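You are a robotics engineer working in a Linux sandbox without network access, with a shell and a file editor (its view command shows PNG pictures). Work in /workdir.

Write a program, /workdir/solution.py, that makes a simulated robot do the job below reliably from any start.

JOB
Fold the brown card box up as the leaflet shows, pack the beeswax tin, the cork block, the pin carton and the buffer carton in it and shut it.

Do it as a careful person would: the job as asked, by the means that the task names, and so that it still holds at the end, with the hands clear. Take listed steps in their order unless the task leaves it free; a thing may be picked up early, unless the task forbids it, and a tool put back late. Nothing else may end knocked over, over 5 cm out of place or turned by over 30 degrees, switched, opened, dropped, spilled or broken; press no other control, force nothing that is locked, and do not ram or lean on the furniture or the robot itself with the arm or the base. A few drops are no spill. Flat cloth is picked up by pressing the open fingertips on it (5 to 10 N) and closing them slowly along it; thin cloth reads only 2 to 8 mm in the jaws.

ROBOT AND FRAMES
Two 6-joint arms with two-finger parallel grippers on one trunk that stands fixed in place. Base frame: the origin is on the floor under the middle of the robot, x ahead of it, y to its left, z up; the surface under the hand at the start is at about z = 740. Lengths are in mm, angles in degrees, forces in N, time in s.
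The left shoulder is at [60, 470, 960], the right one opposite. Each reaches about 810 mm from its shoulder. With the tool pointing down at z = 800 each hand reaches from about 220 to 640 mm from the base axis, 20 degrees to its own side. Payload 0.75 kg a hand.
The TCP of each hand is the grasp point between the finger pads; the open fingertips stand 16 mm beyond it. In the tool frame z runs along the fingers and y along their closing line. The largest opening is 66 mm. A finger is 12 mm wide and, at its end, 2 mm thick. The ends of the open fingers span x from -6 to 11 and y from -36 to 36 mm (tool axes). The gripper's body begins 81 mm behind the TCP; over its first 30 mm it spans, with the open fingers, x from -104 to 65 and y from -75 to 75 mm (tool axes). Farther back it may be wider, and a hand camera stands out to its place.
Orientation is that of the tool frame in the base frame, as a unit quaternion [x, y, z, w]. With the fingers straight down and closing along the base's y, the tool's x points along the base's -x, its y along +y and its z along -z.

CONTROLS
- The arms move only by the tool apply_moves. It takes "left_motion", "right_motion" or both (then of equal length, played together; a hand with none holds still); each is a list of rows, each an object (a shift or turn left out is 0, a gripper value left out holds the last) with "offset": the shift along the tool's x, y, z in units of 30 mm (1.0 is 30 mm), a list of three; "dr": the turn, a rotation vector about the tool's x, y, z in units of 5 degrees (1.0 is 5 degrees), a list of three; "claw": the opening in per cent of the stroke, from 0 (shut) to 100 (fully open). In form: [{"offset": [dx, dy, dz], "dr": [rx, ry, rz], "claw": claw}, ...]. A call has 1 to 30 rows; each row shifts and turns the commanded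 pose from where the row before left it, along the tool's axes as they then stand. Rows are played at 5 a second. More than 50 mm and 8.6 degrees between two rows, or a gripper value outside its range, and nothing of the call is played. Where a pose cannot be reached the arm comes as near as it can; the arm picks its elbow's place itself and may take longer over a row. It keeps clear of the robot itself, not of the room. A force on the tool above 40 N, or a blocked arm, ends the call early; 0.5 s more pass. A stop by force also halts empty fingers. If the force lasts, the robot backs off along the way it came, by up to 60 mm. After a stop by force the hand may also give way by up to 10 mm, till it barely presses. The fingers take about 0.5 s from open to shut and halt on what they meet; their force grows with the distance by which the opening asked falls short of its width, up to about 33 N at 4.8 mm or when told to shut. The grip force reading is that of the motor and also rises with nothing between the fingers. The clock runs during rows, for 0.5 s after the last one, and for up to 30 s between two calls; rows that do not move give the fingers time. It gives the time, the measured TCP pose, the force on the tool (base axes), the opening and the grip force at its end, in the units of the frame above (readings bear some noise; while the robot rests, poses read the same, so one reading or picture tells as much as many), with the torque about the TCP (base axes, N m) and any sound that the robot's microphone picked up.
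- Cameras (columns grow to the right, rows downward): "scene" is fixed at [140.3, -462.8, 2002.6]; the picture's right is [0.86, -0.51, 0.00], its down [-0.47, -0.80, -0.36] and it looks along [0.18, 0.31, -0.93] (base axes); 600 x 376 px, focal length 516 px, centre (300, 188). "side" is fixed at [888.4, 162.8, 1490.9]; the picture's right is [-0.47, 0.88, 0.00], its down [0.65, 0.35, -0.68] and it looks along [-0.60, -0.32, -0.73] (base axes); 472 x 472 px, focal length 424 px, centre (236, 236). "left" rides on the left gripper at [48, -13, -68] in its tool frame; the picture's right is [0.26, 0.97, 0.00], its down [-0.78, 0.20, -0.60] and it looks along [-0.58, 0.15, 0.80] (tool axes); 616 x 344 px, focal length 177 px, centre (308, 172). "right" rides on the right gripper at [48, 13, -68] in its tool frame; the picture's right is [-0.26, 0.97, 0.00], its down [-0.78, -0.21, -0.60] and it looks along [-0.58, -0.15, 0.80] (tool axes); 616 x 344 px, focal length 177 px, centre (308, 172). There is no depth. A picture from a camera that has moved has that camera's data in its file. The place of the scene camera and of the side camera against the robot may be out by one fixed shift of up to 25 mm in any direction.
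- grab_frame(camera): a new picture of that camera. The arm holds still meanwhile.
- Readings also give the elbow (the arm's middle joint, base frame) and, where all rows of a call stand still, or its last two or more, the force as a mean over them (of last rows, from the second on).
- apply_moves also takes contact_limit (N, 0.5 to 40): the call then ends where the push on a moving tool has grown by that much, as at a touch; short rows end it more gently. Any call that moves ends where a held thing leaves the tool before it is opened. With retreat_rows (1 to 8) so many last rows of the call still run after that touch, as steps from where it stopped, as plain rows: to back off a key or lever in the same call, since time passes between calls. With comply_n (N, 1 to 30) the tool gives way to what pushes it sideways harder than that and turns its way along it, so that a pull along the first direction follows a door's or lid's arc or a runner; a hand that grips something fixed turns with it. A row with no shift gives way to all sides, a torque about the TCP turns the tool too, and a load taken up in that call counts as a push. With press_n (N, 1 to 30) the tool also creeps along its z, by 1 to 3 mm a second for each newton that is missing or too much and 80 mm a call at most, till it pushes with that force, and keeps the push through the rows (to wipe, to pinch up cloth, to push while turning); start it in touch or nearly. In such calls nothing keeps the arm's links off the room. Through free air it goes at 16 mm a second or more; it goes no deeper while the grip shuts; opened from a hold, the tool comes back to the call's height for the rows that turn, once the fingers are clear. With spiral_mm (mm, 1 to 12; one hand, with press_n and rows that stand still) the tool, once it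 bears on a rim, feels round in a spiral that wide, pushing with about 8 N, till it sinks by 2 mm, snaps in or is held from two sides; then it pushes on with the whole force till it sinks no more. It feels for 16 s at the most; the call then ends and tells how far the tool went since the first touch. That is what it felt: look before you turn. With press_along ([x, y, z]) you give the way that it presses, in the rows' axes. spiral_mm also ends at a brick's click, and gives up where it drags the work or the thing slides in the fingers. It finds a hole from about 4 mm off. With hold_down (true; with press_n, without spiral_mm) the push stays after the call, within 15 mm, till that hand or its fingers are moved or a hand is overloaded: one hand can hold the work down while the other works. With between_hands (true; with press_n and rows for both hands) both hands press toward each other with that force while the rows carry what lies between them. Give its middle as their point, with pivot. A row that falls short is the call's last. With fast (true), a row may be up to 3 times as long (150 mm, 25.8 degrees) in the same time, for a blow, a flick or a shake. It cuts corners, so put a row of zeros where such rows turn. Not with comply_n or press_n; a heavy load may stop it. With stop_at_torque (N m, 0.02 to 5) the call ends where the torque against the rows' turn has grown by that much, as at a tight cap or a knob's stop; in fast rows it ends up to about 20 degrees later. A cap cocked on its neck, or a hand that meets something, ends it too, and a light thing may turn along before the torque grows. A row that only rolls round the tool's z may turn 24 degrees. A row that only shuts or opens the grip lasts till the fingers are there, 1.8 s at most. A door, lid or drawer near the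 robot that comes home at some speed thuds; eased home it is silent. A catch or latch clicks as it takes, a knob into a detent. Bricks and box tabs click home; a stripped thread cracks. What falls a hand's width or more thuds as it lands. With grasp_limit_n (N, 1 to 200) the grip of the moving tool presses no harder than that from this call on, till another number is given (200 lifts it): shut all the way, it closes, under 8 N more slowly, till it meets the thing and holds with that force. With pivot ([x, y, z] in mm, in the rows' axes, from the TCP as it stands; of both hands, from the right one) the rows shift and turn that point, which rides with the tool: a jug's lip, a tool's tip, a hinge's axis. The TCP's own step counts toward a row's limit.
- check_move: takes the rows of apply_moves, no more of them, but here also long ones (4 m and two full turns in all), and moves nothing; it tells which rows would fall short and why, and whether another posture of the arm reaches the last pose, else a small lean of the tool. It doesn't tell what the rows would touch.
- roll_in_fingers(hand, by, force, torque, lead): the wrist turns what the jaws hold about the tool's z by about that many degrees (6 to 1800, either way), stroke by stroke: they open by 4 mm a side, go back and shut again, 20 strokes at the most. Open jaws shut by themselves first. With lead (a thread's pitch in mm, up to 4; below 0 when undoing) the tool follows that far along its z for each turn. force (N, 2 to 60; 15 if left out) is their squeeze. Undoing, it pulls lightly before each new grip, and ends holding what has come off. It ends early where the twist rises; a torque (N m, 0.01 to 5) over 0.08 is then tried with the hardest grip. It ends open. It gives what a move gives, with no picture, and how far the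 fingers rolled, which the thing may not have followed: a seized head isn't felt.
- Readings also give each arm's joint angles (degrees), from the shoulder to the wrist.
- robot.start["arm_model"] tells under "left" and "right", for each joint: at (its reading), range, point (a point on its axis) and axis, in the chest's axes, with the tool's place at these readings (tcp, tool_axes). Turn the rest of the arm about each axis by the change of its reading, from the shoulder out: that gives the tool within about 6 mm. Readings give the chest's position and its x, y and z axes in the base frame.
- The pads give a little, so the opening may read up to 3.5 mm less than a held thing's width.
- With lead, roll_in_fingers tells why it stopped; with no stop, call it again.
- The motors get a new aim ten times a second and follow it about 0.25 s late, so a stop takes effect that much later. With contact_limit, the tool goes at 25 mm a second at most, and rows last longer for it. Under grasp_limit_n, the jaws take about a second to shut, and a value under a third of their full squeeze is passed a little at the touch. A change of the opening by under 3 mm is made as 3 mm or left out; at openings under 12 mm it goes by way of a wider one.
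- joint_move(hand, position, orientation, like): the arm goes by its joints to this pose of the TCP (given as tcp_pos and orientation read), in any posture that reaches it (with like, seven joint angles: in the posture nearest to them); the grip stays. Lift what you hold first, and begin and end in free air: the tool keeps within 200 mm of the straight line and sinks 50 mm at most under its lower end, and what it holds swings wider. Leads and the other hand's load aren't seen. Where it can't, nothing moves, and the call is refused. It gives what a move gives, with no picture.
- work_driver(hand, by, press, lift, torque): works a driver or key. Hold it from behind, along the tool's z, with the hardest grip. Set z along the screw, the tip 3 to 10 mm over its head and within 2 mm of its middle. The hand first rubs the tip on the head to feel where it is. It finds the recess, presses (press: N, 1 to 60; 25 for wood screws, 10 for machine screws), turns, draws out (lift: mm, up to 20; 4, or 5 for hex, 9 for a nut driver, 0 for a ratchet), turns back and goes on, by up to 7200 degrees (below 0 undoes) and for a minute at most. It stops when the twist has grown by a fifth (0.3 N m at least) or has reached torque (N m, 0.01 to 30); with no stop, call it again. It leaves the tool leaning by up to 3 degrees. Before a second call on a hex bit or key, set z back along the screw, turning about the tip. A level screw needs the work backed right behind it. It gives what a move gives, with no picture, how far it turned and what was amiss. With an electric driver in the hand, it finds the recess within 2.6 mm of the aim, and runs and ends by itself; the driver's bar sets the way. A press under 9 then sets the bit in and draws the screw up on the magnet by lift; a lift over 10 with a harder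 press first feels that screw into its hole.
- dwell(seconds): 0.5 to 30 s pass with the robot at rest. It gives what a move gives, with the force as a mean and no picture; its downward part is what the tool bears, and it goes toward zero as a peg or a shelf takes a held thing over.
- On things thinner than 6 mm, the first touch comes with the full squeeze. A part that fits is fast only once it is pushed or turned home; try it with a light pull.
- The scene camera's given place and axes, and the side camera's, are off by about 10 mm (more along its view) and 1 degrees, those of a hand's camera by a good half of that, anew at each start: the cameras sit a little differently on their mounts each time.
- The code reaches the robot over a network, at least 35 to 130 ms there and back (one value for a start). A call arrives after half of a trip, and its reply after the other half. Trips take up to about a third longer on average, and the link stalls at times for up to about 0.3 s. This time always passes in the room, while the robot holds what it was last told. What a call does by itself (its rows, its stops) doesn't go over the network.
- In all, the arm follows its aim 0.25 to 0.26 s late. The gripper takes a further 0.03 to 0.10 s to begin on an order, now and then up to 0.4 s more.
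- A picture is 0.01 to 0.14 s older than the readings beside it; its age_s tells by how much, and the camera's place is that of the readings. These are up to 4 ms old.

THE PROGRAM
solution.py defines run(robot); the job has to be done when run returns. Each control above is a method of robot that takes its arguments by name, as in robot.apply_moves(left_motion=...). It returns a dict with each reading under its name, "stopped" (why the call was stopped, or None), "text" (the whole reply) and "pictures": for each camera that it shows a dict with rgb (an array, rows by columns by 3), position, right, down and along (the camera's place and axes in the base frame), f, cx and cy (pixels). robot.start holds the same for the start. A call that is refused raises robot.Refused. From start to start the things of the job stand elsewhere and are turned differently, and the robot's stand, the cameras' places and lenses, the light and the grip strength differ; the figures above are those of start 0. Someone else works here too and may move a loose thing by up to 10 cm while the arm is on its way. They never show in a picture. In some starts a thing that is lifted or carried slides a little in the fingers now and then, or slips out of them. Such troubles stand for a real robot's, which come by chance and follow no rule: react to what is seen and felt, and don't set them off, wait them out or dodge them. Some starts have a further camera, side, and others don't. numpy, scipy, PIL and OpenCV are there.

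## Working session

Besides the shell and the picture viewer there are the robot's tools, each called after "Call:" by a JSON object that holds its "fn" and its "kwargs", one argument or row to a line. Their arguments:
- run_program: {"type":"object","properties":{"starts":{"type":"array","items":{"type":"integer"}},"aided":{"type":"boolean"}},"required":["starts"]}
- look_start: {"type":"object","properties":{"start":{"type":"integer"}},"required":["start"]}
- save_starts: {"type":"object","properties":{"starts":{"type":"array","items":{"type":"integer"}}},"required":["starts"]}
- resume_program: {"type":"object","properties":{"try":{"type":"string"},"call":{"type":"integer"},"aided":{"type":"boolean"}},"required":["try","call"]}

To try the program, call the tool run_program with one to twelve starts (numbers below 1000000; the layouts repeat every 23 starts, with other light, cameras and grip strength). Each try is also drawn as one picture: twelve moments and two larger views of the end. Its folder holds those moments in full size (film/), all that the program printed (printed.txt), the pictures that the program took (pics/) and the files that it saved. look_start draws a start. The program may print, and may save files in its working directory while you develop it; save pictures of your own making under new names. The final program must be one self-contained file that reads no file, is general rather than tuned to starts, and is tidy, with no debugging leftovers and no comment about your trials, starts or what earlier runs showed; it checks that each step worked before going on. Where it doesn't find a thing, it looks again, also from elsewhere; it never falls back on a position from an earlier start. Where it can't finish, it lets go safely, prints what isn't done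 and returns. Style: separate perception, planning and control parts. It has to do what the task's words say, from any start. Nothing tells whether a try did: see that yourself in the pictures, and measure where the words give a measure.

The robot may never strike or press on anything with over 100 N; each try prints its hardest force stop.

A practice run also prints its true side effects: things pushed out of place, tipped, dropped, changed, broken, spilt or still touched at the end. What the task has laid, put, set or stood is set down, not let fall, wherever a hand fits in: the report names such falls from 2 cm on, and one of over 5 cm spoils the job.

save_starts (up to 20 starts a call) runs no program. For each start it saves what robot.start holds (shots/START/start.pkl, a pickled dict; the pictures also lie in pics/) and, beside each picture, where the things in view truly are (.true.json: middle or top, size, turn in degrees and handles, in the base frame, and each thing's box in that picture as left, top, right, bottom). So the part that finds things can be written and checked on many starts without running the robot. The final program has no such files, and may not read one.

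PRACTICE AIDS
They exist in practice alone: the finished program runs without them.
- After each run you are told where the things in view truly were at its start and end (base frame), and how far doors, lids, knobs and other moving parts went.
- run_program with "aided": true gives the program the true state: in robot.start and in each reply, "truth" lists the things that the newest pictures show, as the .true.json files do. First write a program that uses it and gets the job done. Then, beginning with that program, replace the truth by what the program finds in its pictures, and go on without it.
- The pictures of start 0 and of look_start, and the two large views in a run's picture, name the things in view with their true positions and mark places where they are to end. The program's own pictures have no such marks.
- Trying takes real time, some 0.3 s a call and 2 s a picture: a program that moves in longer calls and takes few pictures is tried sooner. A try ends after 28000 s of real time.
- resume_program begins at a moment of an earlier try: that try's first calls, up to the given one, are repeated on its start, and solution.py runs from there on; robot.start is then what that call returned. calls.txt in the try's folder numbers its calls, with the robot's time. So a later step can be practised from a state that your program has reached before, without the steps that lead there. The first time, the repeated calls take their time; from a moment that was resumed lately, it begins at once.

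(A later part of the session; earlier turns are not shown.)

Call:
{"fn": "run_program", "kwargs": {
  "starts": [4,11,0,13],
  "aided": true
}}

```text
start 4: the program ran to its end; ended at 960 s after 346 calls; force stops 0; side effects: none; picture: runs/078_start4/film.png
truly, at the start (base frame, mm): brown card box middle [364.0, -168.0, 741.0], turned -88.0 degrees; beeswax tin middle [420.0, 192.0, 758.0], turned -60.0 degrees; brown card box inside top [365.0, -168.0, 743.0], turned -88.0 degrees; cork block middle [348.0, 151.0, 758.0], turned -52.0 degrees; pin carton middle [507.0, -416.0, 758.0], turned 18.0 degrees; buffer carton middle [539.0, -493.0, 758.0], turned 29.0 degrees; brown card box left side middle [359.0, -40.0, 741.0], turned to 0.0 degrees (shut 90.0, open 0.0); brown card box left front ear middle [273.0, -44.0, 741.0], turned to -0.0 degrees (shut 90.0, open 0.0); brown card box left back ear middle [441.0, -37.0, 741.0], turned to 0.0 degrees (shut 90.0, open 0.0); finish goods board middle [379.0, 168.0, 744.0], turned -60.0 degrees; brown card box left lid wing middle [523.0, -44.0, 741.0], turned to 0.0 degrees (shut 90.0, open 0.0); brown card box front wall middle [280.0, -172.0, 741.0], turned to -0.0 degrees (shut 90.0, open 0.0); brown card box back wall middle [447.0, -165.0, 741.0], turned to -0.0 degrees (shut 90.0, open 0.0); brown card box wall top middle [256.0, -172.0, 741.0], turned to -0.0 degrees (shut 90.0, open 0.0); brown card box inner wall middle [231.0, -173.0, 741.0], turned to -0.0 degrees (shut 90.0, open 0.0); brown card box right side middle [369.0, -296.0, 741.0], turned to 0.0 degrees (shut 90.0, open 0.0)
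truly, at the end (base frame, mm): brown card box middle [243.0, -99.0, 741.0], turned -92.0 degrees; beeswax tin middle [420.0, 192.0, 758.0], turned -60.0 degrees; brown card box inside top [244.0, -99.0, 743.0], turned -92.0 degrees; cork block middle [348.0, 151.0, 758.0], turned -52.0 degrees; pin carton middle [507.0, -416.0, 758.0], turned 18.0 degrees; buffer carton middle [539.0, -493.0, 758.0], turned 29.0 degrees; brown card box right lid wing middle [379.0, -202.0, 809.0], turned to 103.5 degrees (shut 90.0, open 0.0); brown card box left lid wing middle [386.0, -5.0, 809.0], turned to 103.6 degrees (shut 90.0, open 0.0); brown card box right back ear middle [300.0, -183.0, 763.0], turned to 85.6 degrees (shut 90.0, open 0.0); brown card box left back ear middle [306.0, -18.0, 763.0], turned to 83.7 degrees (shut 90.0, open 0.0); brown card box left side middle [246.0, 8.0, 763.0], turned to 88.6 degrees (shut 90.0, open 0.0); brown card box right side middle [239.0, -205.0, 763.0], turned to 88.6 degrees (shut 90.0, open 0.0); brown card box lid middle [388.0, -104.0, 795.0], turned to -1.2 degrees (shut 90.0, open 0.0); brown card box lid flap middle [451.0, -106.0, 834.0], turned to -0.3 degrees (shut 90.0, open 0.0); brown card box left front ear middle [187.0, -17.0, 764.0], turned to 89.5 degrees (shut 90.0, open 0.0); brown card box back wall middle [322.0, -101.0, 753.0], turned to 33.1 degrees (shut 90.0, open 0.0)
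truly, parts that move: brown card box left side turns from 90 (shut) to 0 (open) degrees: 0 at the start, 0 to 148.6 on the way, 88.6 at the end; brown card box left front ear turns from 90 (shut) to 0 (open) degrees: -0 at the start, -37.5 to 145.9 on the way, 89.5 at the end; brown card box left back ear turns from 90 (shut) to 0 (open) degrees: 0 at the start, -37.4 to 140.6 on the way, 83.7 at the end; brown card box left lid wing turns from 90 (shut) to 0 (open) degrees: 0 at the start, 0 to 172 on the way, 103.6 at the end; brown card box front wall turns from 90 (shut) to 0 (open) degrees: -0 at the start, -0 to 95.5 on the way, 89.4 at the end; brown card box back wall turns from 90 (shut) to 0 (open) degrees: -0 at the start, -0.3 to 91.5 on the way, 33.1 at the end; brown card box wall top turns from 90 (shut) to 0 (open) degrees: -0 at the start, -0 to 98.2 on the way, 80.8 at the end; brown card box inner wall turns from 90 (shut) to 0 (open) degrees: -0 at the start, -0 to 110.4 on the way, 98.1 at the end

start 11: the program ran to its end; ended at 641 s after 237 calls; force stops 1, the hardest at 41 N; side effects: none; picture: runs/078_start11/film.png
truly, at the start (base frame, mm): brown card box middle [370.0, 13.0, 741.0], turned -67.0 degrees; beeswax tin middle [566.0, 365.0, 758.0], turned -45.0 degrees; brown card box inside top [372.0, 13.0, 743.0], turned -67.0 degrees; cork block middle [507.0, 307.0, 758.0], turned -37.0 degrees; pin carton middle [487.0, -202.0, 758.0], turned 35.0 degrees; buffer carton middle [540.0, -266.0, 758.0], turned 46.0 degrees; brown card box right side middle [420.0, -105.0, 741.0], turned to 0.0 degrees (shut 90.0, open 0.0); brown card box right front ear middle [342.0, -138.0, 741.0], turned to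 -0.0 degrees (shut 90.0, open 0.0); brown card box left back ear middle [396.0, 163.0, 741.0], turned to 0.0 degrees (shut 90.0, open 0.0); brown card box right back ear middle [496.0, -72.0, 741.0], turned to 0.0 degrees (shut 90.0, open 0.0); brown card box left side middle [320.0, 131.0, 741.0], turned to 0.0 degrees (shut 90.0, open 0.0); brown card box left lid wing middle [475.0, 185.0, 741.0], turned to 0.0 degrees (shut 90.0, open 0.0); spare goods board middle [518.0, -239.0, 744.0], turned 40.0 degrees; brown card box front wall middle [294.0, -20.0, 741.0], turned to -0.0 degrees (shut 90.0, open 0.0); brown card box wall top middle [271.0, -30.0, 741.0], turned to -0.0 degrees (shut 90.0, open 0.0); brown card box inner wall middle [248.0, -39.0, 741.0], turned to -0.0 degrees (shut 90.0, open 0.0)
truly, at the end (base frame, mm): brown card box middle [364.0, 10.0, 741.0], turned -84.0 degrees; beeswax tin middle [566.0, 365.0, 758.0], turned -45.0 degrees; brown card box inside top [366.0, 10.0, 743.0], turned -84.0 degrees; cork block middle [507.0, 307.0, 758.0], turned -37.0 degrees; pin carton middle [487.0, -202.0, 758.0], turned 35.0 degrees; buffer carton middle [540.0, -266.0, 758.0], turned 46.0 degrees; brown card box left side middle [353.0, 117.0, 763.0], turned to 87.8 degrees (shut 90.0, open 0.0); brown card box right side middle [376.0, -97.0, 763.0], turned to 87.7 degrees (shut 90.0, open 0.0); brown card box left back ear middle [434.0, 131.0, 763.0], turned to -12.8 degrees (shut 90.0, open 0.0); brown card box right front ear middle [314.0, -76.0, 764.0], turned to 87.3 degrees (shut 90.0, open 0.0); brown card box right back ear middle [458.0, -93.0, 763.0], turned to -12.8 degrees (shut 90.0, open 0.0); brown card box left front ear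 middle [297.0, 83.0, 764.0], turned to 87.2 degrees (shut 90.0, open 0.0); brown card box inner wall middle [295.0, 3.0, 792.0], turned to 72.6 degrees (shut 90.0, open 0.0); brown card box wall top middle [277.0, 1.0, 779.0], turned to 27.4 degrees (shut 90.0, open 0.0); brown card box left lid wing middle [515.0, 145.0, 742.0], turned to 0.1 degrees (shut 90.0, open 0.0); brown card box front wall middle [290.0, 2.0, 759.0], turned to 53.1 degrees (shut 90.0, open 0.0)
truly, parts that move: brown card box right side turns from 90 (shut) to 0 (open) degrees: 0 at the start, 0 to 146.4 on the way, 87.7 at the end; brown card box right front ear turns from 90 (shut) to 0 (open) degrees: -0 at the start, -27.9 to 146.2 on the way, 87.3 at the end; brown card box left back ear turns from 90 (shut) to 0 (open) degrees: 0 at the start, -28.2 to 0.1 on the way, -12.8 at the end; brown card box right back ear turns from 90 (shut) to 0 (open) degrees: 0 at the start, -27.9 to 0.1 on the way, -12.8 at the end; brown card box left side turns from 90 (shut) to 0 (open) degrees: 0 at the start, 0 to 146.6 on the way, 87.8 at the end; brown card box left lid wing turns from 90 (shut) to 0 (open) degrees: 0 at the start, 0 to 0.1 on the way, 0.1 at the end; brown card box front wall turns from 90 (shut) to 0 (open) degrees: -0 at the start, -0 to 93.4 on the way, 53.1 at the end; brown card box wall top turns from 90 (shut) to 0 (open) degrees: -0 at the start, -2.2 to 95.1 on the way, 27.4 at the end

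start 0: the program ran to its end; ended at 960 s after 350 calls; force stops 1, the hardest at 40 N; side effects: none; picture: runs/078_start0/film.png
truly, at the start (base frame, mm): brown card box middle [328.0, -99.0, 741.0], turned -83.0 degrees; beeswax tin middle [407.0, 185.0, 758.0], turned -88.0 degrees; brown card box inside top [329.0, -99.0, 743.0], turned -83.0 degrees; cork block middle [324.0, 183.0, 758.0], turned -80.0 degrees; pin carton middle [322.0, -381.0, 758.0], turned 95.0 degrees; buffer carton middle [404.0, -366.0, 758.0], turned 106.0 degrees; brown card box right back ear middle [424.0, -216.0, 741.0], turned to 0.0 degrees (shut 90.0, open 0.0); brown card box right side middle [342.0, -226.0, 741.0], turned to 0.0 degrees (shut 90.0, open 0.0); spare goods board middle [369.0, -373.0, 744.0], turned 100.0 degrees; brown card box right lid wing middle [504.0, -197.0, 741.0], turned to 0.0 degrees (shut 90.0, open 0.0); brown card box right front ear middle [257.0, -236.0, 741.0], turned to -0.0 degrees (shut 90.0, open 0.0); brown card box back wall middle [410.0, -89.0, 741.0], turned to -0.0 degrees (shut 90.0, open 0.0); brown card box left side middle [313.0, 29.0, 741.0], turned to 0.0 degrees (shut 90.0, open 0.0); brown card box left front ear middle [228.0, 19.0, 741.0], turned to -0.0 degrees (shut 90.0, open 0.0); brown card box lid middle [488.0, -80.0, 741.0], turned to -0.0 degrees (shut 90.0, open 0.0); brown card box front wall middle [245.0, -108.0, 741.0], turned to -0.0 degrees (shut 90.0, open 0.0)
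truly, at the end (base frame, mm): brown card box middle [256.0, -57.0, 741.0], turned -90.0 degrees; beeswax tin middle [407.0, 185.0, 758.0], turned -88.0 degrees; brown card box inside top [257.0, -57.0, 743.0], turned -90.0 degrees; cork block middle [324.0, 183.0, 758.0], turned -80.0 degrees; pin carton middle [322.0, -381.0, 758.0], turned 95.0 degrees; buffer carton middle [404.0, -366.0, 758.0], turned 106.0 degrees; brown card box right lid wing middle [395.0, -156.0, 810.0], turned to 103.5 degrees (shut 90.0, open 0.0); brown card box left lid wing middle [396.0, 41.0, 810.0], turned to 102.5 degrees (shut 90.0, open 0.0); brown card box right back ear middle [316.0, -140.0, 763.0], turned to 84.5 degrees (shut 90.0, open 0.0); brown card box left back ear middle [316.0, 26.0, 763.0], turned to 86.7 degrees (shut 90.0, open 0.0); brown card box right side middle [255.0, -164.0, 763.0], turned to 88.6 degrees (shut 90.0, open 0.0); brown card box left side middle [256.0, 50.0, 763.0], turned to 88.6 degrees (shut 90.0, open 0.0); brown card box lid middle [401.0, -57.0, 795.0], turned to -2.2 degrees (shut 90.0, open 0.0); finish goods board middle [359.0, 184.0, 744.0], turned -88.0 degrees; brown card box right front ear middle [197.0, -137.0, 764.0], turned to 89.5 degrees (shut 90.0, open 0.0); brown card box left front ear middle [198.0, 23.0, 764.0], turned to 89.5 degrees (shut 90.0, open 0.0)
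truly, parts that move: brown card box right back ear turns from 90 (shut) to 0 (open) degrees: 0 at the start, -35.8 to 142.7 on the way, 84.5 at the end; brown card box right side turns from 90 (shut) to 0 (open) degrees: 0 at the start, 0 to 148.2 on the way, 88.6 at the end; brown card box right lid wing turns from 90 (shut) to 0 (open) degrees: 0 at the start, 0 to 172 on the way, 103.5 at the end; brown card box right front ear turns from 90 (shut) to 0 (open) degrees: -0 at the start, -35.9 to 145.3 on the way, 89.5 at the end; brown card box back wall turns from 90 (shut) to 0 (open) degrees: -0 at the start, -0.2 to 91.5 on the way, 34 at the end; brown card box left side turns from 90 (shut) to 0 (open) degrees: 0 at the start, 0 to 146.3 on the way, 88.6 at the end; brown card box left front ear turns from 90 (shut) to 0 (open) degrees: -0 at the start, -27.9 to 146.3 on the way, 89.5 at the end; brown card box lid turns from 90 (shut) to 0 (open) degrees: -0 at the start, -2.8 to 0.5 on the way, -2.2 at the end

start 13: the program ran to its end; ended at 959 s after 342 calls; force stops 0; side effects: none; picture: runs/078_start13/film.png
truly, at the start (base frame, mm): brown card box middle [313.0, -140.0, 742.0], turned -60.0 degrees; beeswax tin middle [459.0, 142.0, 758.0], turned -103.0 degrees; brown card box inside top [314.0, -139.0, 743.0], turned -60.0 degrees; cork block middle [378.0, 161.0, 758.0], turned -95.0 degrees; pin carton middle [290.0, -377.0, 758.0], turned 73.0 degrees; buffer carton middle [371.0, -395.0, 758.0], turned 84.0 degrees; brown card box left back ear middle [321.0, 12.0, 742.0], turned to 0.0 degrees (shut 90.0, open 0.0); brown card box left side middle [249.0, -29.0, 742.0], turned to -0.0 degrees (shut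 90.0, open 0.0); brown card box left lid wing middle [397.0, 43.0, 741.0], turned to 0.0 degrees (shut 90.0, open 0.0); spare goods board middle [337.0, -388.0, 745.0], turned 78.0 degrees; brown card box right front ear middle [302.0, -294.0, 741.0], turned to -0.0 degrees (shut 90.0, open 0.0); brown card box left front ear middle [175.0, -71.0, 742.0], turned to -0.0 degrees (shut 90.0, open 0.0); finish goods board middle [412.0, 153.0, 744.0], turned -103.0 degrees; brown card box back wall middle [385.0, -99.0, 742.0], turned to -0.0 degrees (shut 90.0, open 0.0); brown card box right side middle [376.0, -252.0, 742.0], turned to -0.0 degrees (shut 90.0, open 0.0); brown card box lid middle [453.0, -60.0, 742.0], turned to -0.0 degrees (shut 90.0, open 0.0)
truly, at the end (base frame, mm): brown card box middle [258.0, -81.0, 741.0], turned -91.0 degrees; beeswax tin middle [459.0, 142.0, 758.0], turned -103.0 degrees; brown card box inside top [260.0, -81.0, 743.0], turned -91.0 degrees; cork block middle [378.0, 161.0, 758.0], turned -95.0 degrees; pin carton middle [289.0, -378.0, 758.0], turned 73.0 degrees; buffer carton middle [370.0, -395.0, 758.0], turned 84.0 degrees; brown card box right lid wing middle [395.0, -181.0, 812.0], turned to 103.2 degrees (shut 90.0, open 0.0); brown card box left lid wing middle [397.0, 16.0, 812.0], turned to 101.1 degrees (shut 90.0, open 0.0); brown card box left back ear middle [319.0, 1.0, 763.0], turned to 85.9 degrees (shut 90.0, open 0.0); brown card box right back ear middle [317.0, -164.0, 763.0], turned to 86.1 degrees (shut 90.0, open 0.0); brown card box left side middle [260.0, 26.0, 763.0], turned to 88.6 degrees (shut 90.0, open 0.0); brown card box right side middle [257.0, -188.0, 763.0], turned to 88.6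 degrees (shut 90.0, open 0.0); brown card box lid middle [402.0, -83.0, 798.0], turned to -2.1 degrees (shut 90.0, open 0.0); brown card box left front ear middle [201.0, 0.0, 764.0], turned to 89.5 degrees (shut 90.0, open 0.0); brown card box right front ear middle [199.0, -160.0, 764.0], turned to 89.5 degrees (shut 90.0, open 0.0); brown card box lid flap middle [464.0, -84.0, 838.0], turned to 0.2 degrees (shut 90.0, open 0.0)
truly, parts that move: brown card box left back ear turns from 90 (shut) to 0 (open) degrees: 0 at the start, -45.4 to 145.7 on the way, 85.9 at the end; brown card box left side turns from 90 (shut) to 0 (open) degrees: -0 at the start, -0 to 150.6 on the way, 88.6 at the end; brown card box left lid wing turns from 90 (shut) to 0 (open) degrees: 0 at the start, 0 to 168.3 on the way, 101.1 at the end; brown card box right front ear turns from 90 (shut) to 0 (open) degrees: -0 at the start, -47.5 to 146 on the way, 89.5 at the end; brown card box left front ear turns from 90 (shut) to 0 (open) degrees: -0 at the start, -45.4 to 146.3 on the way, 89.5 at the end; brown card box back wall turns from 90 (shut) to 0 (open) degrees: -0 at the start, -0.2 to 91.8 on the way, 35.4 at the end; brown card box right side turns from 90 (shut) to 0 (open) degrees: -0 at the start, -0 to 151.2 on the way, 88.6 at the end; brown card box lid turns from 90 (shut) to 0 (open) degrees: -0 at the start, -2.3 to 0.5 on the way, -2.1 at the end
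```

```bash
cd /workdir && ./S 078 '^==\|PRINT\|REFUSED\|click' 170
```

```text
##### 078_start0
== 0 find the blank @ 0 t=0 real=0 
== 1 calibrate @ 9 t=23 real=20 (340,-55,0)
== 2 fold the left side up @ 28 t=50 real=38 
== 3 fold the right side up @ 48 t=115 real=79 
== 4 fold the left front ear in @ 68 t=181 real=116 
== 5 fold the right front ear in @ 85 t=240 real=151 
== 6 fold the front wall up @ 102 t=304 real=185 
== 7 bend the wall top @ 118 t=374 real=232 
== 8 roll the inner wall in @ 140 t=441 real=272 
  PRINT Interrupted: stopped in row 2 (right hand): the force on the tool passed its limit at 40 N (the readings are from after the stop); the commanded pose is now the m
#181 roll_inne:290 R(-57.5,-38.6,21.6) e(0.5,1.4,1.6) P(10,6,-5) w12.7 heard: click, click | box=356,-55,1 WT=80 IW=100 
== 9 fold the left back ear in @ 187 t=510 real=314 
== 10 fold the right back ear in @ 213 t=583 real=360 
== 11 fold the back wall up @ 229 t=643 real=410 
== 12 fold the left wing in @ 245 t=708 real=469 
== 13 fold the right wing in @ 266 t=778 real=520 
== 14 set the box on its base @ 286 t=845 real=568 
== 15 fold the flap @ 295 t=862 real=580 
  PRINT Interrupted: the fingers have not got their hold
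  PRINT Interrupted: the fingers have not got their hold
  PRINT Interrupted: the fingers have not got their hold
== FAILED could not fold the flap
##### 078_start11
== 0 find the blank @ 0 t=0 real=0 
== 1 calibrate @ 7 t=20 real=19 (340,10,2)
== 2 fold the left side up @ 36 t=66 real=47 
== 3 fold the right side up @ 57 t=133 real=89 
== 4 fold the left front ear in @ 77 t=201 real=126 
== 5 fold the right front ear in @ 95 t=266 real=166 
== 6 fold the front wall up @ 112 t=331 real=201 
== 7 bend the wall top @ 128 t=404 real=248 
== 8 roll the inner wall in @ 150 t=477 real=289 
#170 roll_inne:290 R(-55.6,-34.9,27.4) e(2.4,5.1,7.4) P(9,5,-10) w11.4 heard: click, click | WT=80 IW=101 
  PRINT Interrupted: stopped in row 3 (right hand): the force on the tool passed its limit at 41 N (the readings are from after the stop); the commanded pose is now the m
== FAILED could not roll the inner wall in
##### 078_start13
== 0 find the blank @ 0 t=0 real=0 
== 1 calibrate @ 9 t=23 real=17 (340,-80,0)
== 2 fold the left side up @ 39 t=70 real=48 
== 3 fold the right side up @ 61 t=137 real=87 
== 4 fold the left front ear in @ 81 t=202 real=124 
== 5 fold the right front ear in @ 97 t=261 real=162 
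== 6 fold the front wall up @ 117 t=327 real=202 
== 7 bend the wall top @ 133 t=397 real=249 
== 8 roll the inner wall in @ 155 t=468 real=292 
#173 roll_inne:290 R(-57.1,-38.5,20.8) e(0.9,1.5,0.8) P(11,7,-6) w13.0 heard: click, click | box=358,-79,3 WT=80 IW=100 
== 9 fold the left back ear in @ 179 t=510 real=317 
== 10 fold the right back ear in @ 205 t=583 real=363 
== 11 fold the back wall up @ 221 t=644 real=413 
== 12 fold the left wing in @ 237 t=709 real=470 
== 13 fold the right wing in @ 258 t=779 real=523 
== 14 set the box on its base @ 278 t=844 real=570 
== 15 fold the flap @ 287 t=860 real=583 
  PRINT Interrupted: the fingers have not got their hold
  PRINT Interrupted: the fingers have not got their hold
  PRINT Interrupted: the fingers have not got their hold
== FAILED could not fold the flap
##### 078_start4
== 0 find the blank @ 0 t=0 real=0 
== 1 calibrate @ 9 t=23 real=20 (340,-105,-2)
== 2 fold the left side up @ 28 t=54 real=40 
== 3 fold the right side up @ 59 t=137 real=91 
== 4 fold the left front ear in @ 80 t=204 real=127 
== 5 fold the right front ear in @ 96 t=264 real=161 
== 6 fold the front wall up @ 114 t=327 real=200 
== 7 bend the wall top @ 142 t=413 real=254 
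== 8 roll the inner wall in @ 164 t=478 real=296 
#184 roll_inne:290 R(-57.7,-36.6,20.4) e(0.3,3.4,0.4) P(9,5,-6) w13.2 heard: click, click | box=355,-103,-1 WT=81 IW=99 
== 9 fold the left back ear in @ 190 t=523 real=322 
== 10 fold the right back ear in @ 216 t=596 real=375 
== 11 fold the back wall up @ 232 t=657 real=424 
== 12 fold the left wing in @ 249 t=724 real=482 
== 13 fold the right wing in @ 270 t=794 real=531 
== 14 set the box on its base @ 292 t=862 real=583 
== 15 fold the flap @ 301 t=880 real=595 
  PRINT Interrupted: the fingers have not got their hold
  PRINT Interrupted: the fingers have not got their hold
  PRINT Interrupted: the fingers have not got their hold
== FAILED could not fold the flap
```

```bash
cd /workdir && cat > LL <<'E'
#!/bin/bash
./L $1 $2 $3 | grep -v "^  gl\|approach:\|hold_down:45" | cut -c1-${4:-170}
E
chmod +x LL; ./LL 078_start11 7 8 | sed -n 6,42p; echo; ./LL 078_start0 7 8 | sed -n 10,46p
```

```text
#137 bend_wall:256 R(-67.5,-38.9,69.6) e(-2.3,1.1,1.7) P(5,4,-14) w1.8  | FW=82 WT=6 IW=5 
#138 bend_wall:256 R(-59.7,-39.0,69.7) e(2.2,1.0,2.2) P(3,1,-18) w1.8  | LFE=89 RFE=89 FW=87 
#139 bend_wall:256 R(-51.7,-39.0,68.4) e(5.9,1.0,2.5) P(2,1,-20) w1.8  | LFE=95 RFE=95 FW=91 WT=11 IW=9 
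#140 bend_wall:256 R(-44.5,-38.8,65.5) e(9.6,1.2,2.7) P(1,0,-21) w2.0  | LFE=106 RFE=106 FW=93 WT=20 IW=12 
#141 bend_wall:256 R(-48.6,-38.9,60.5) e(6.3,1.1,2.0) P(3,3,-20) w2.0  | LFE=87 RFE=87 FW=81 WT=50 IW=9 
#142 bend_wall:256 R(-71.1,-38.8,48.2) e(-7.6,1.2,-6.1) P(2,1,-9) w2.0  | FW=46 WT=88 
#143 bend_wall:256 R(-73.8,-38.9,46.0) e(-4.0,1.1,-4.2) P(-1,-2,-5) w2.0  | FW=41 WT=93 IW=7 
#144 bend_wall:257  | box=355,5,5 
#145 bend_wall:258 R(-83.9,-38.8,57.3) e(-1.2,1.2,0.2) P(-3,-4,-0) w1.8  | FW=47 WT=57 IW=2 
#146 let_go:65 R(-65.5,-39.2,101.8) e(0.2,0.8,-2.3) P(0,0,2) w29.7  | WT=54 
#147 lift:33 L(38.9,60.9,111.3) e(0.9,-1.1,1.3) P(0,0,2) R(-66.0,-39.9,108.8) e(-0.3,0.1,-1.2) P(0,-1,2) w29.7  |  
  FIT 150 0.70 331 base (352,4,5) off(-3.3,-0.9,0.1) LS=78(-0) RS=79(+1) LFE=87(+0) RFE=87(-0) LBE=-13(-1) RBE=-14(-1) FW=46(-0) WT=52(-2) IW=4(+3) 
== 8 roll the inner wall in @ 150 t=477 real=289 
#155 hold_down:46 L(23.9,55.3,2.0) e(-0.1,-0.7,-1.0) P(-4,6,-21)  |  
#156 roll_inne:280 R(-102.4,-38.9,71.7) e(-1.1,2.1,-0.6) P(0,-1,-1) w3.7  |  
#157 roll_inne:283 R(-94.5,-39.9,69.1) e(-0.0,0.1,0.2) P(3,3,-2) w17.8  | WT=56 
#158 roll_inne:286 R(-78.1,-39.7,71.6) e(2.3,0.3,1.1) P(2,3,-1) w29.7  | FW=65 
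#159 roll_inne:286 R(-67.1,-40.1,59.9) e(2.9,-0.1,0.3) P(0,-1,-4) w42.2  | FW=72 WT=74 
#160 roll_inne:286 R(-60.4,-40.5,46.5) e(2.6,-0.5,1.2) P(-1,-2,-6) w49.5  | LS=85 RS=85 LFE=99 RFE=100 FW=79 WT=86 IW=6 
#161 roll_inne:286 R(-54.6,-40.6,38.7) e(0.2,-0.6,-1.2) P(1,2,-6) w46.9  | LS=90 RS=90 LFE=103 RFE=103 FW=84 WT=94 
#162 roll_inne:286 R(-52.4,-40.1,37.4) e(-4.5,-0.1,1.8) P(6,8,-15) w43.6  | LS=92 RS=92 IW=9 
#163 roll_inne:286 R(-48.3,-39.7,39.2) e(-0.4,0.3,12.7) P(10,15,-25) w36.1  | box=355,6,5 IW=12 
#164 roll_inne:286 R(-48.1,-39.8,37.8) e(2.8,0.2,19.4) P(10,18,-29) w34.5  | FW=86 WT=84 IW=28 
#165 roll_inne:287 R(-53.4,-37.0,35.2) e(4.6,3.0,15.2) P(7,5,-12) w11.9  | box=357,8,5 LS=89 RS=90 LFE=90 RFE=90 FW=91 IW=77 
#166 roll_inne:290 R(-53.1,-36.4,32.4) e(4.9,3.6,12.4) P(13,10,-19) w16.1  | LFE=92 RFE=92 
#167 roll_inne:290 R(-54.5,-35.7,33.6) e(3.5,4.3,13.6) P(6,2,-12) w10.3  | box=358,8,5 RS=88 LFE=90 RFE=90 FW=89 WT=65 IW=106 
#168 roll_inne:290 R(-55.5,-35.4,30.9) e(2.5,4.6,10.9) P(8,5,-15) w11.4  | box=358,8,6 FW=91 WT=70 IW=110 
#169 roll_inne:290 R(-53.4,-34.9,30.1) e(4.6,5.1,10.1) P(4,-4,-5) w10.3  | box=358,9,6 WT=57 IW=120 
#170 roll_inne:290 R(-55.6,-34.9,27.4) e(2.4,5.1,7.4) P(9,5,-10) w11.4 heard: click, click | WT=80 IW=101 
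#171 roll_inne:291 R(-54.3,-34.7,28.8) e(3.7,5.3,8.8) P(3,-2,-5) w8.1  | WT=65 IW=114 
#172 let_go:65 R(-56.3,-40.5,101.6) e(1.7,-0.5,1.6) P(-1,0,2) w30.1  | LFE=87 RFE=87 FW=53 WT=53 IW=67 
#173 lift:33 L(26.7,57.6,88.5) e(2.7,1.6,-1.5) P(1,1,2)  | box=358,8,6 
  FIT 117 0.70 283 base (354,8,6) off(-3.6,-0.2,-0.0) LS=87(-0) RS=88(-0) LFE=85(-2) RFE=88(+1) LBE=-13(-0) RBE=-13(-0) FW=55(+2) WT=61(+8) IW=60(-7) 
#181 hold_down:46 L(23.2,56.7,2.1) e(-0.8,0.7,-0.9) P(-1,0,-22)  |  
#182 roll_inne:280 R(-76.9,-41.8,57.6) e(-1.3,-1.6,-0.9) P(0,-1,-2) w44.7  |  
#183 roll_inne:283 R(-74.5,-41.4,45.3) e(0.8,-1.4,0.8) P(1,2,-4) w44.4  | RS=90 LFE=89 RFE=89 FW=56 WT=55 
#184 roll_inne:286 R(-59.1,-40.9,39.2) e(-4.3,-0.9,-0.8) P(3,2,-9) w46.9  | LFE=94 RFE=94 FW=61 

#131 bend_wall:256 R(-46.5,-39.1,60.1) e(8.4,0.9,1.6) P(2,1,-21) w1.9  | LFE=88 RFE=88 FW=83 WT=46 
#132 bend_wall:256 R(-67.4,-39.3,50.2) e(-3.9,0.7,-4.2) P(1,-1,-10) w1.9  | FW=52 WT=81 IW=9 
#133 bend_wall:256 R(-71.0,-39.3,47.2) e(-1.2,0.7,-3.0) P(-2,-2,-6) w1.8  | FW=46 WT=88 
#134 bend_wall:257  | IW=7 
#135 bend_wall:258 R(-82.0,-39.7,57.8) e(0.7,0.3,0.7) P(-5,-6,-0) w1.8  | FW=50 WT=53 IW=3 
#136 let_go:65 R(-65.7,-41.0,103.6) e(-0.1,-1.0,-0.5) P(0,0,4) w29.8  | WT=51 IW=1 
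#137 lift:33 L(39.1,61.9,108.9) e(1.1,-0.1,-1.1) P(1,0,2) R(-65.3,-40.5,109.6) e(0.3,-0.5,-0.4) P(-1,0,2) w29.8  |  
  FIT 153 0.71 334 base (353,-55,1) off(-2.1,0.9,-0.3) LS=78(+0) RS=80(+2) LFE=87(-1) RFE=86(-1) LBE=-14(-1) RBE=-17(-0) FW=49(-0) WT=49(-2) 
== 8 roll the inner wall in @ 140 t=441 real=272 
#145 hold_down:46 L(22.9,57.0,2.3) e(-1.1,1.0,-0.7) P(-2,2,-24)  | box=355,-57,1 
#146 roll_inne:280 R(-100.1,-41.1,75.7) e(-0.5,-0.7,1.9) P(0,0,-1) w4.3  |  
#147 roll_inne:283 R(-92.3,-39.3,71.0) e(0.7,0.7,0.4) P(2,3,-2) w18.1  | WT=53 
#148 roll_inne:286 R(-81.0,-39.3,70.7) e(-0.7,0.7,0.2) P(3,2,-2) w29.6  | FW=63 WT=56 
#149 roll_inne:286 R(-67.5,-40.8,58.9) e(2.5,-0.8,-0.7) P(0,-2,-4) w42.4  | FW=72 WT=72 IW=4 
#150 roll_inne:286 R(-60.1,-41.2,43.6) e(3.0,-1.2,-1.7) P(-2,-1,-7) w49.8  | LS=86 RS=86 LFE=99 RFE=98 FW=80 WT=87 IW=7 
#151 roll_inne:286 R(-55.4,-41.3,37.2) e(-0.7,-1.3,-2.7) P(1,1,-6) w47.0  | LS=91 RS=91 LFE=101 RFE=100 FW=84 WT=94 
#152 roll_inne:286 R(-51.1,-41.4,36.2) e(-3.1,-1.4,0.6) P(6,9,-16) w41.6  | FW=86 IW=11 
#153 roll_inne:286 R(-47.8,-40.6,37.3) e(0.2,-0.6,10.8) P(9,17,-32) w35.4  | RFE=98 IW=14 
#154 roll_inne:286 R(-46.6,-39.4,37.3) e(4.3,0.6,18.9) P(-2,-1,-5) w38.4  | LS=89 RS=89 LFE=89 RFE=89 IW=16 stopped in row 2 (right hand): the force on the tool passed it
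  PRINT Interrupted: stopped in row 2 (right hand): the force on the tool passed its limit at 40 N (the readings are from after the stop); the commanded pose is now the m
#155 let_go:65 R(-52.3,-51.9,89.0) e(-0.4,-2.7,-2.2) P(-2,-3,2) w52.2  | LFE=87 RFE=87 FW=53 WT=53 IW=8 
#156 lift:33 R(-51.7,-52.4,148.3) e(0.2,-3.1,-1.7) P(0,-1,3) w52.2  | box=356,-57,1 
#157 let_go:65 L(34.0,79.0,49.2) e(2.3,0.2,-3.3) P(-4,4,3)  | box=354,-56,1 
#158 lift:33 L(33.0,81.2,146.5) e(1.2,2.4,-3.5) P(0,0,3)  |  
  FIT 135 0.71 304 base (352,-54,1) off(-1.7,1.5,-0.3) LS=87(-0) RS=90(+1) LFE=88(+0) RFE=87(-0) LBE=-13(-0) RBE=-17(+0) FW=51(-1) WT=58(+5) IW=4(-3) 
#168 hold_down:46 L(23.7,57.2,2.3) e(-0.3,1.2,-0.7) P(-3,5,-22)  |  
#169 roll_inne:280 R(-93.4,-39.9,75.2) e(0.3,0.2,-0.3) P(-1,-1,-2) w12.9  |  
#170 roll_inne:283 R(-88.3,-38.9,69.4) e(-0.5,1.1,0.0) P(2,2,-2) w25.0  |  
#171 roll_inne:286 R(-80.2,-39.0,70.2) e(0.1,1.0,-0.3) P(1,2,-0) w27.9  | FW=61 WT=55 
#172 roll_inne:286 R(-68.6,-40.6,59.7) e(1.4,-0.6,0.2) P(0,-2,-3) w42.5  | FW=69 WT=71 IW=10 
#173 roll_inne:286 R(-63.4,-41.5,44.3) e(-0.3,-1.5,-1.0) P(-1,-2,-4) w49.6  | FW=72 WT=88 IW=13 
#174 roll_inne:286 R(-57.2,-41.5,37.7) e(-2.4,-1.5,-2.2) P(1,2,-6) w46.9  | LFE=91 RFE=91 FW=77 WT=92 
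#175 roll_inne:286 R(-52.8,-41.4,34.2) e(-4.8,-1.4,-1.4) P(3,5,-8) w43.9  | LS=92 RS=92 LFE=96 RFE=96 FW=82 WT=90 IW=23 
#176 roll_inne:286 R(-47.7,-40.2,33.3) e(0.3,-0.2,6.8) P(5,11,-21) w35.9  | FW=84 WT=88 IW=29 
#177 roll_inne:286 R(-52.2,-39.3,19.8) e(-1.3,0.7,1.4) P(-1,4,-6) w27.7  | box=354,-55,1 LFE=90 RFE=90 FW=88 WT=98 IW=49 
#178 roll_inne:287 R(-53.9,-39.6,20.1) e(4.1,0.4,0.1) P(1,-3,2) w17.6  | IW=61 
#179 roll_inne:290 R(-53.3,-39.2,22.5) e(4.7,0.8,2.5) P(9,8,-9) w21.2  | LS=89 RS=90 LFE=92 RFE=93 FW=91 WT=89 IW=70 
```

```bash
cd /workdir && ./LL 078_start13 11 15 | head -62
```

```text
== 11 fold the back wall up @ 221 t=644 real=413 
#226 pinch:50 L(16.9,107.3,57.8) e(-1.1,-0.3,0.3) P(0,0,-2) w34.8 R(18.8,-106.6,57.9) e(0.8,1.0,0.4) P(0,0,-1) w34.8  |  
#227 pinch:51 L(17.1,105.3,23.8) e(-0.9,-2.3,1.4) P(0,-3,-1) w34.8 R(17.3,-107.4,22.3) e(-0.7,0.2,-0.1) P(1,2,-2) w34.8  |  
#228 take_hold:55 L(18.8,105.8,23.0) e(0.8,-1.8,0.5) P(1,-4,-4) w1.8 R(19.0,-109.3,22.0) e(1.0,-1.7,-0.5) P(1,4,-2) w1.8  | box=336,-82,3 
#229 tip_up:211 L(-72.2,115.4,51.1) e(16.7,-2.1,6.5) P(-1,-1,-7) w1.8 R(-74.2,-99.6,49.5) e(14.7,-1.9,4.8) P(0,1,-6) w1.8  | box=195,-80,3/t69 BW=69 
#230 tip_up:211 L(-75.9,117.4,46.9) e(13.0,-0.1,2.2) P(-1,-1,-14) w2.1 R(-78.6,-97.8,45.4) e(10.3,-0.1,0.7) P(-3,1,-15) w1.8  | box=176,-79,3/t87 LBE=89 RBE=89 BW=88 
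#231 tip_up:213 L(-69.4,115.9,45.0) e(-4.5,-0.2,0.4) P(7,-10,-16) w1.8 R(-70.5,-99.3,43.7) e(-5.6,-0.2,-0.9) P(9,4,-14) w1.8  | box=180,-82,3/t91 LBE=105 RBE=105 BW=91 
#232 tip_up:214  | box=181,-82,3/t92 LBE=118 RBE=118 
#233 tip_up:215 L(-42.6,113.3,49.2) e(0.3,0.5,1.9) P(-1,4,1) w1.8 R(-43.3,-101.8,47.6) e(-0.4,0.7,0.3) P(-3,-3,-0) w1.8  | box=244,-80,3/t47 LBE=86 RBE=87 BW=47 
#234 let_go:65 L(-42.1,114.0,117.9) e(0.7,1.2,0.5) P(0,0,3) w29.9 R(-44.3,-103.6,116.1) e(-1.4,-1.2,-1.3) P(0,0,4) w29.9  |  
  FIT 123 0.74 251 lid (242,-80,3) off(-1.5,0.3,0.4) LS=89(+0) RS=89(+1) LFE=89(-0) RFE=90(-0) LBE=86(-0) RBE=86(-0) FW=89(-0) WT=79(-1) IW=100(+1) BW=47(+0) 
== 12 fold the left wing in @ 237 t=709 real=470 
#242 hold_down:46 R(174.3,-44.7,2.5) e(0.3,0.3,-0.5) P(-1,-2,-22)  | box=245,-79,3/t47 
#243 scoop:144 R(173.4,-51.6,3.1) e(-0.6,2.4,0.1) P(-4,-5,-4)  | box=244,-85,3/t46 
#244 scoop:145 L(173.2,105.4,17.4) e(-0.8,0.9,-0.3) P(3,-3,0) w64.0  |  
#245 scoop:146 L(173.1,105.8,4.3) e(-0.9,1.3,-1.5) P(2,-4,-10) w64.2  | box=245,-86,3/t46 
#246 scoop:149 L(174.6,102.2,5.0) e(0.6,-2.3,-0.8) P(3,-20,-6) R(175.3,-47.5,2.4) e(1.3,-3.5,-0.6) P(-3,8,-22)  | box=246,-80,3/t45 BW=45 
#247 scoop:153 L(174.5,102.1,8.3) e(-0.1,2.3,-11.8) P(1,-19,4)  | LW=6 
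#248 scoop:153 L(174.9,99.8,17.7) e(0.4,4.8,-10.9) P(5,-21,-2)  | box=246,-79,2/t45 LW=23 
#249 scoop:153 L(175.3,96.7,23.9) e(0.7,5.8,-9.2) P(7,-25,-9)  | LW=34 
#250 scoop:159 L(173.6,122.9,35.2) e(-0.4,-0.4,-0.4) P(-4,3,2) w64.0 R(175.6,-47.5,2.5) e(1.6,-2.5,-0.5) P(1,2,-21)  | LW=13 
#251 fold_up:166 L(176.1,103.9,18.4) e(2.1,4.6,-1.8) P(4,-6,-1) w64.2  |  
#252 fold_up:167 L(171.9,49.0,25.9) e(-2.1,-0.2,-1.5) P(1,-2,-5) w63.4  | box=246,-80,2/t45 LW=162 
#253 fold_up:168  | LW=168 
#254 fold_up:169 L(174.6,84.5,42.5) e(0.6,0.8,0.5) P(-3,4,3) w64.0  | LW=101 
#255 lift:33 L(175.6,83.7,90.8) e(1.6,-0.0,0.8) P(0,0,3) w64.0 R(175.5,-45.4,88.5) e(1.5,-0.4,-1.5) P(-1,0,3)  | box=247,-79,2/t45 
  FIT 129 0.74 266 lid (244,-80,3) off(-2.4,-0.4,0.7) LS=89(+0) RS=89(+0) LFE=90(+0) RFE=90(+0) LBE=86(-0) RBE=87(+0) FW=89(-0) WT=79(-1) IW=100(+1) BW=45(+0) LW=100(-1) 
== 13 fold the right wing in @ 258 t=779 real=523 
#263 hold_down:46 L(172.9,46.7,1.7) e(-1.1,1.7,-1.3) P(-7,9,-15)  | box=246,-79,3/t45 
#264 scoop:144 L(170.1,56.1,2.1) e(-3.9,2.1,-0.9) P(-3,7,-3)  | box=243,-73,3/t45 
#265 scoop:145 R(173.8,-103.4,19.4) e(-0.2,1.1,1.6) P(3,0,-1)  | box=243,-72,3/t45 
#266 scoop:146 R(172.3,-103.7,5.4) e(-1.7,0.8,-0.4) P(0,0,-9)  |  
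#267 scoop:149 L(172.8,46.7,1.6) e(-1.2,2.7,-1.4) P(-2,-9,-21) R(172.5,-103.3,5.5) e(-1.5,1.2,-0.2) P(4,15,-3)  | box=246,-80,3/t44 
#268 scoop:153 R(172.5,-102.7,14.9) e(0.0,-1.8,-5.2) P(-1,14,4)  | RW=16 
#269 scoop:153 R(172.6,-96.7,27.4) e(0.1,-0.6,-1.2) P(0,15,-3)  | RW=38 
#270 scoop:159 L(172.3,47.5,2.0) e(-1.7,2.5,-1.0) P(-4,6,-11) R(174.7,-125.0,35.2) e(0.7,-1.7,-0.3) P(-4,-2,2)  | RW=18 
#271 fold_up:166 R(173.6,-101.4,18.5) e(-0.4,-2.0,-1.7) P(3,1,-1)  |  
#272 fold_up:167 R(170.0,-46.5,24.5) e(-4.0,2.6,-2.9) P(2,2,-5)  | box=244,-77,2/t44 RW=169 
#273 fold_up:168  | box=244,-76,2/t44 RW=172 
#274 fold_up:169 R(176.0,-85.1,40.3) e(2.0,-1.4,-1.6) P(-4,-3,2)  | RW=104 
#275 lift:33 L(174.6,46.2,92.6) e(0.6,1.2,2.6) P(-2,1,1) R(174.4,-86.3,88.8) e(0.4,-2.6,-1.2) P(0,1,3)  |  
  FIT 134 0.76 265 lid (242,-76,3) off(-1.7,0.2,0.3) LS=89(+0) RS=89(+0) LFE=90(+0) RFE=90(+0) LBE=86(+0) RBE=86(-0) FW=89(-0) WT=79(-1) IW=100(+1) BW=45(+1) LW=101(-0) R
== 14 set the box on its base @ 278 t=844 real=570 
#282 set_on_ba:306 R(28.0,-28.4,55.1) e(2.3,1.6,1.6) P(-1,0,-2)  |  
#283 set_on_ba:307 R(1.1,-30.0,3.3) e(1.6,0.0,0.3) P(-1,0,-5)  | box=242,-77,2 BW=42 
#284 lift:33 R(-0.8,-30.1,89.9) e(-0.3,-0.1,-0.1) P(0,1,2)  |  
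  FIT 124 0.73 260 base (241,-76,3) off(-1.2,0.6,0.5) LS=88(-0) RS=89(+0) LFE=89(-0) RFE=90(+0) LBE=86(+0) RBE=87(+1) FW=90(+0) WT=79(-1) IW=99(+1) BW=42(+0) LW=100(-1) R
== 15 fold the flap @ 287 t=860 real=583 
#291 slide:117 L(13.9,66.3,18.6) e(-1.1,0.3,1.6) P(0,1,-2) R(15.1,-65.9,16.4) e(0.1,0.1,-0.6) P(0,-1,-2)  | box=242,-77,2/t4 
#292 slide:118 L(13.2,67.8,2.5) e(-1.8,1.8,-0.5) P(2,-4,-11) R(14.4,-66.8,2.9) e(-0.6,-0.8,-0.1) P(2,5,-13)  | box=242,-76,2 BW=32 
#293 slide:119 L(29.2,61.1,2.6) e(2.7,0.0,-0.4) P(5,-5,-8) R(25.4,-71.6,3.2) e(4.8,-0.8,0.2) P(0,-2,-4)  | box=256,-80,0 
#294 lift:33 L(26.5,62.0,89.2) e(0.1,0.9,-0.8) P(-1,1,2) R(21.0,-70.5,89.6) e(0.4,0.3,-0.4) P(-1,1,2)  | box=255,-80,0 
#295 hover:107 L(69.1,141.4,174.1) e(-0.8,1.4,-0.9) P(-4,3,1) R(69.2,-139.9,173.8) e(-0.8,0.1,-1.2) P(-4,-2,0)  | LID=-2 
  FIT 128 0.74 264 base (254,-80,1) off(-0.8,-0.1,0.7) LS=89(+0) RS=89(+1) LFE=89(-0) RFE=89(-0) LBE=86(+0) RBE=87(+1) FW=90(+0) WT=79(-1) IW=99(+1) BW=37(+4) LW=100(-1) 
#302 hold_down:46 L(-5.0,53.9,2.4) e(-0.0,-1.1,-0.6) P(-1,2,-20)  | box=256,-81,0 BW=28 
#303 fold_flap:331 R(196.7,-48.9,89.6) e(1.6,1.2,-0.7) P(-1,0,-1)  |  
#304 fold_flap:332 R(82.9,-50.3,167.3) e(0.4,-0.3,0.8) P(-5,-3,1)  |  
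#305 take_hold:55 R(112.5,-49.7,157.8) e(0.3,0.3,0.3) P(4,3,-0)  |  
  PRINT Interrupted: the fingers have not got their hold
#306 let_go:65 R(112.7,-49.7,157.9) e(0.5,0.3,0.4) P(3,3,0)  |  
#307 lift:33 R(112.8,-49.6,157.9) e(0.6,0.4,0.4) P(3,2,1)  |  
#308 let_go:65 L(12.5,74.3,51.4) e(2.0,-0.6,-0.5) P(-3,5,2)  | box=257,-81,0 BW=36 
```

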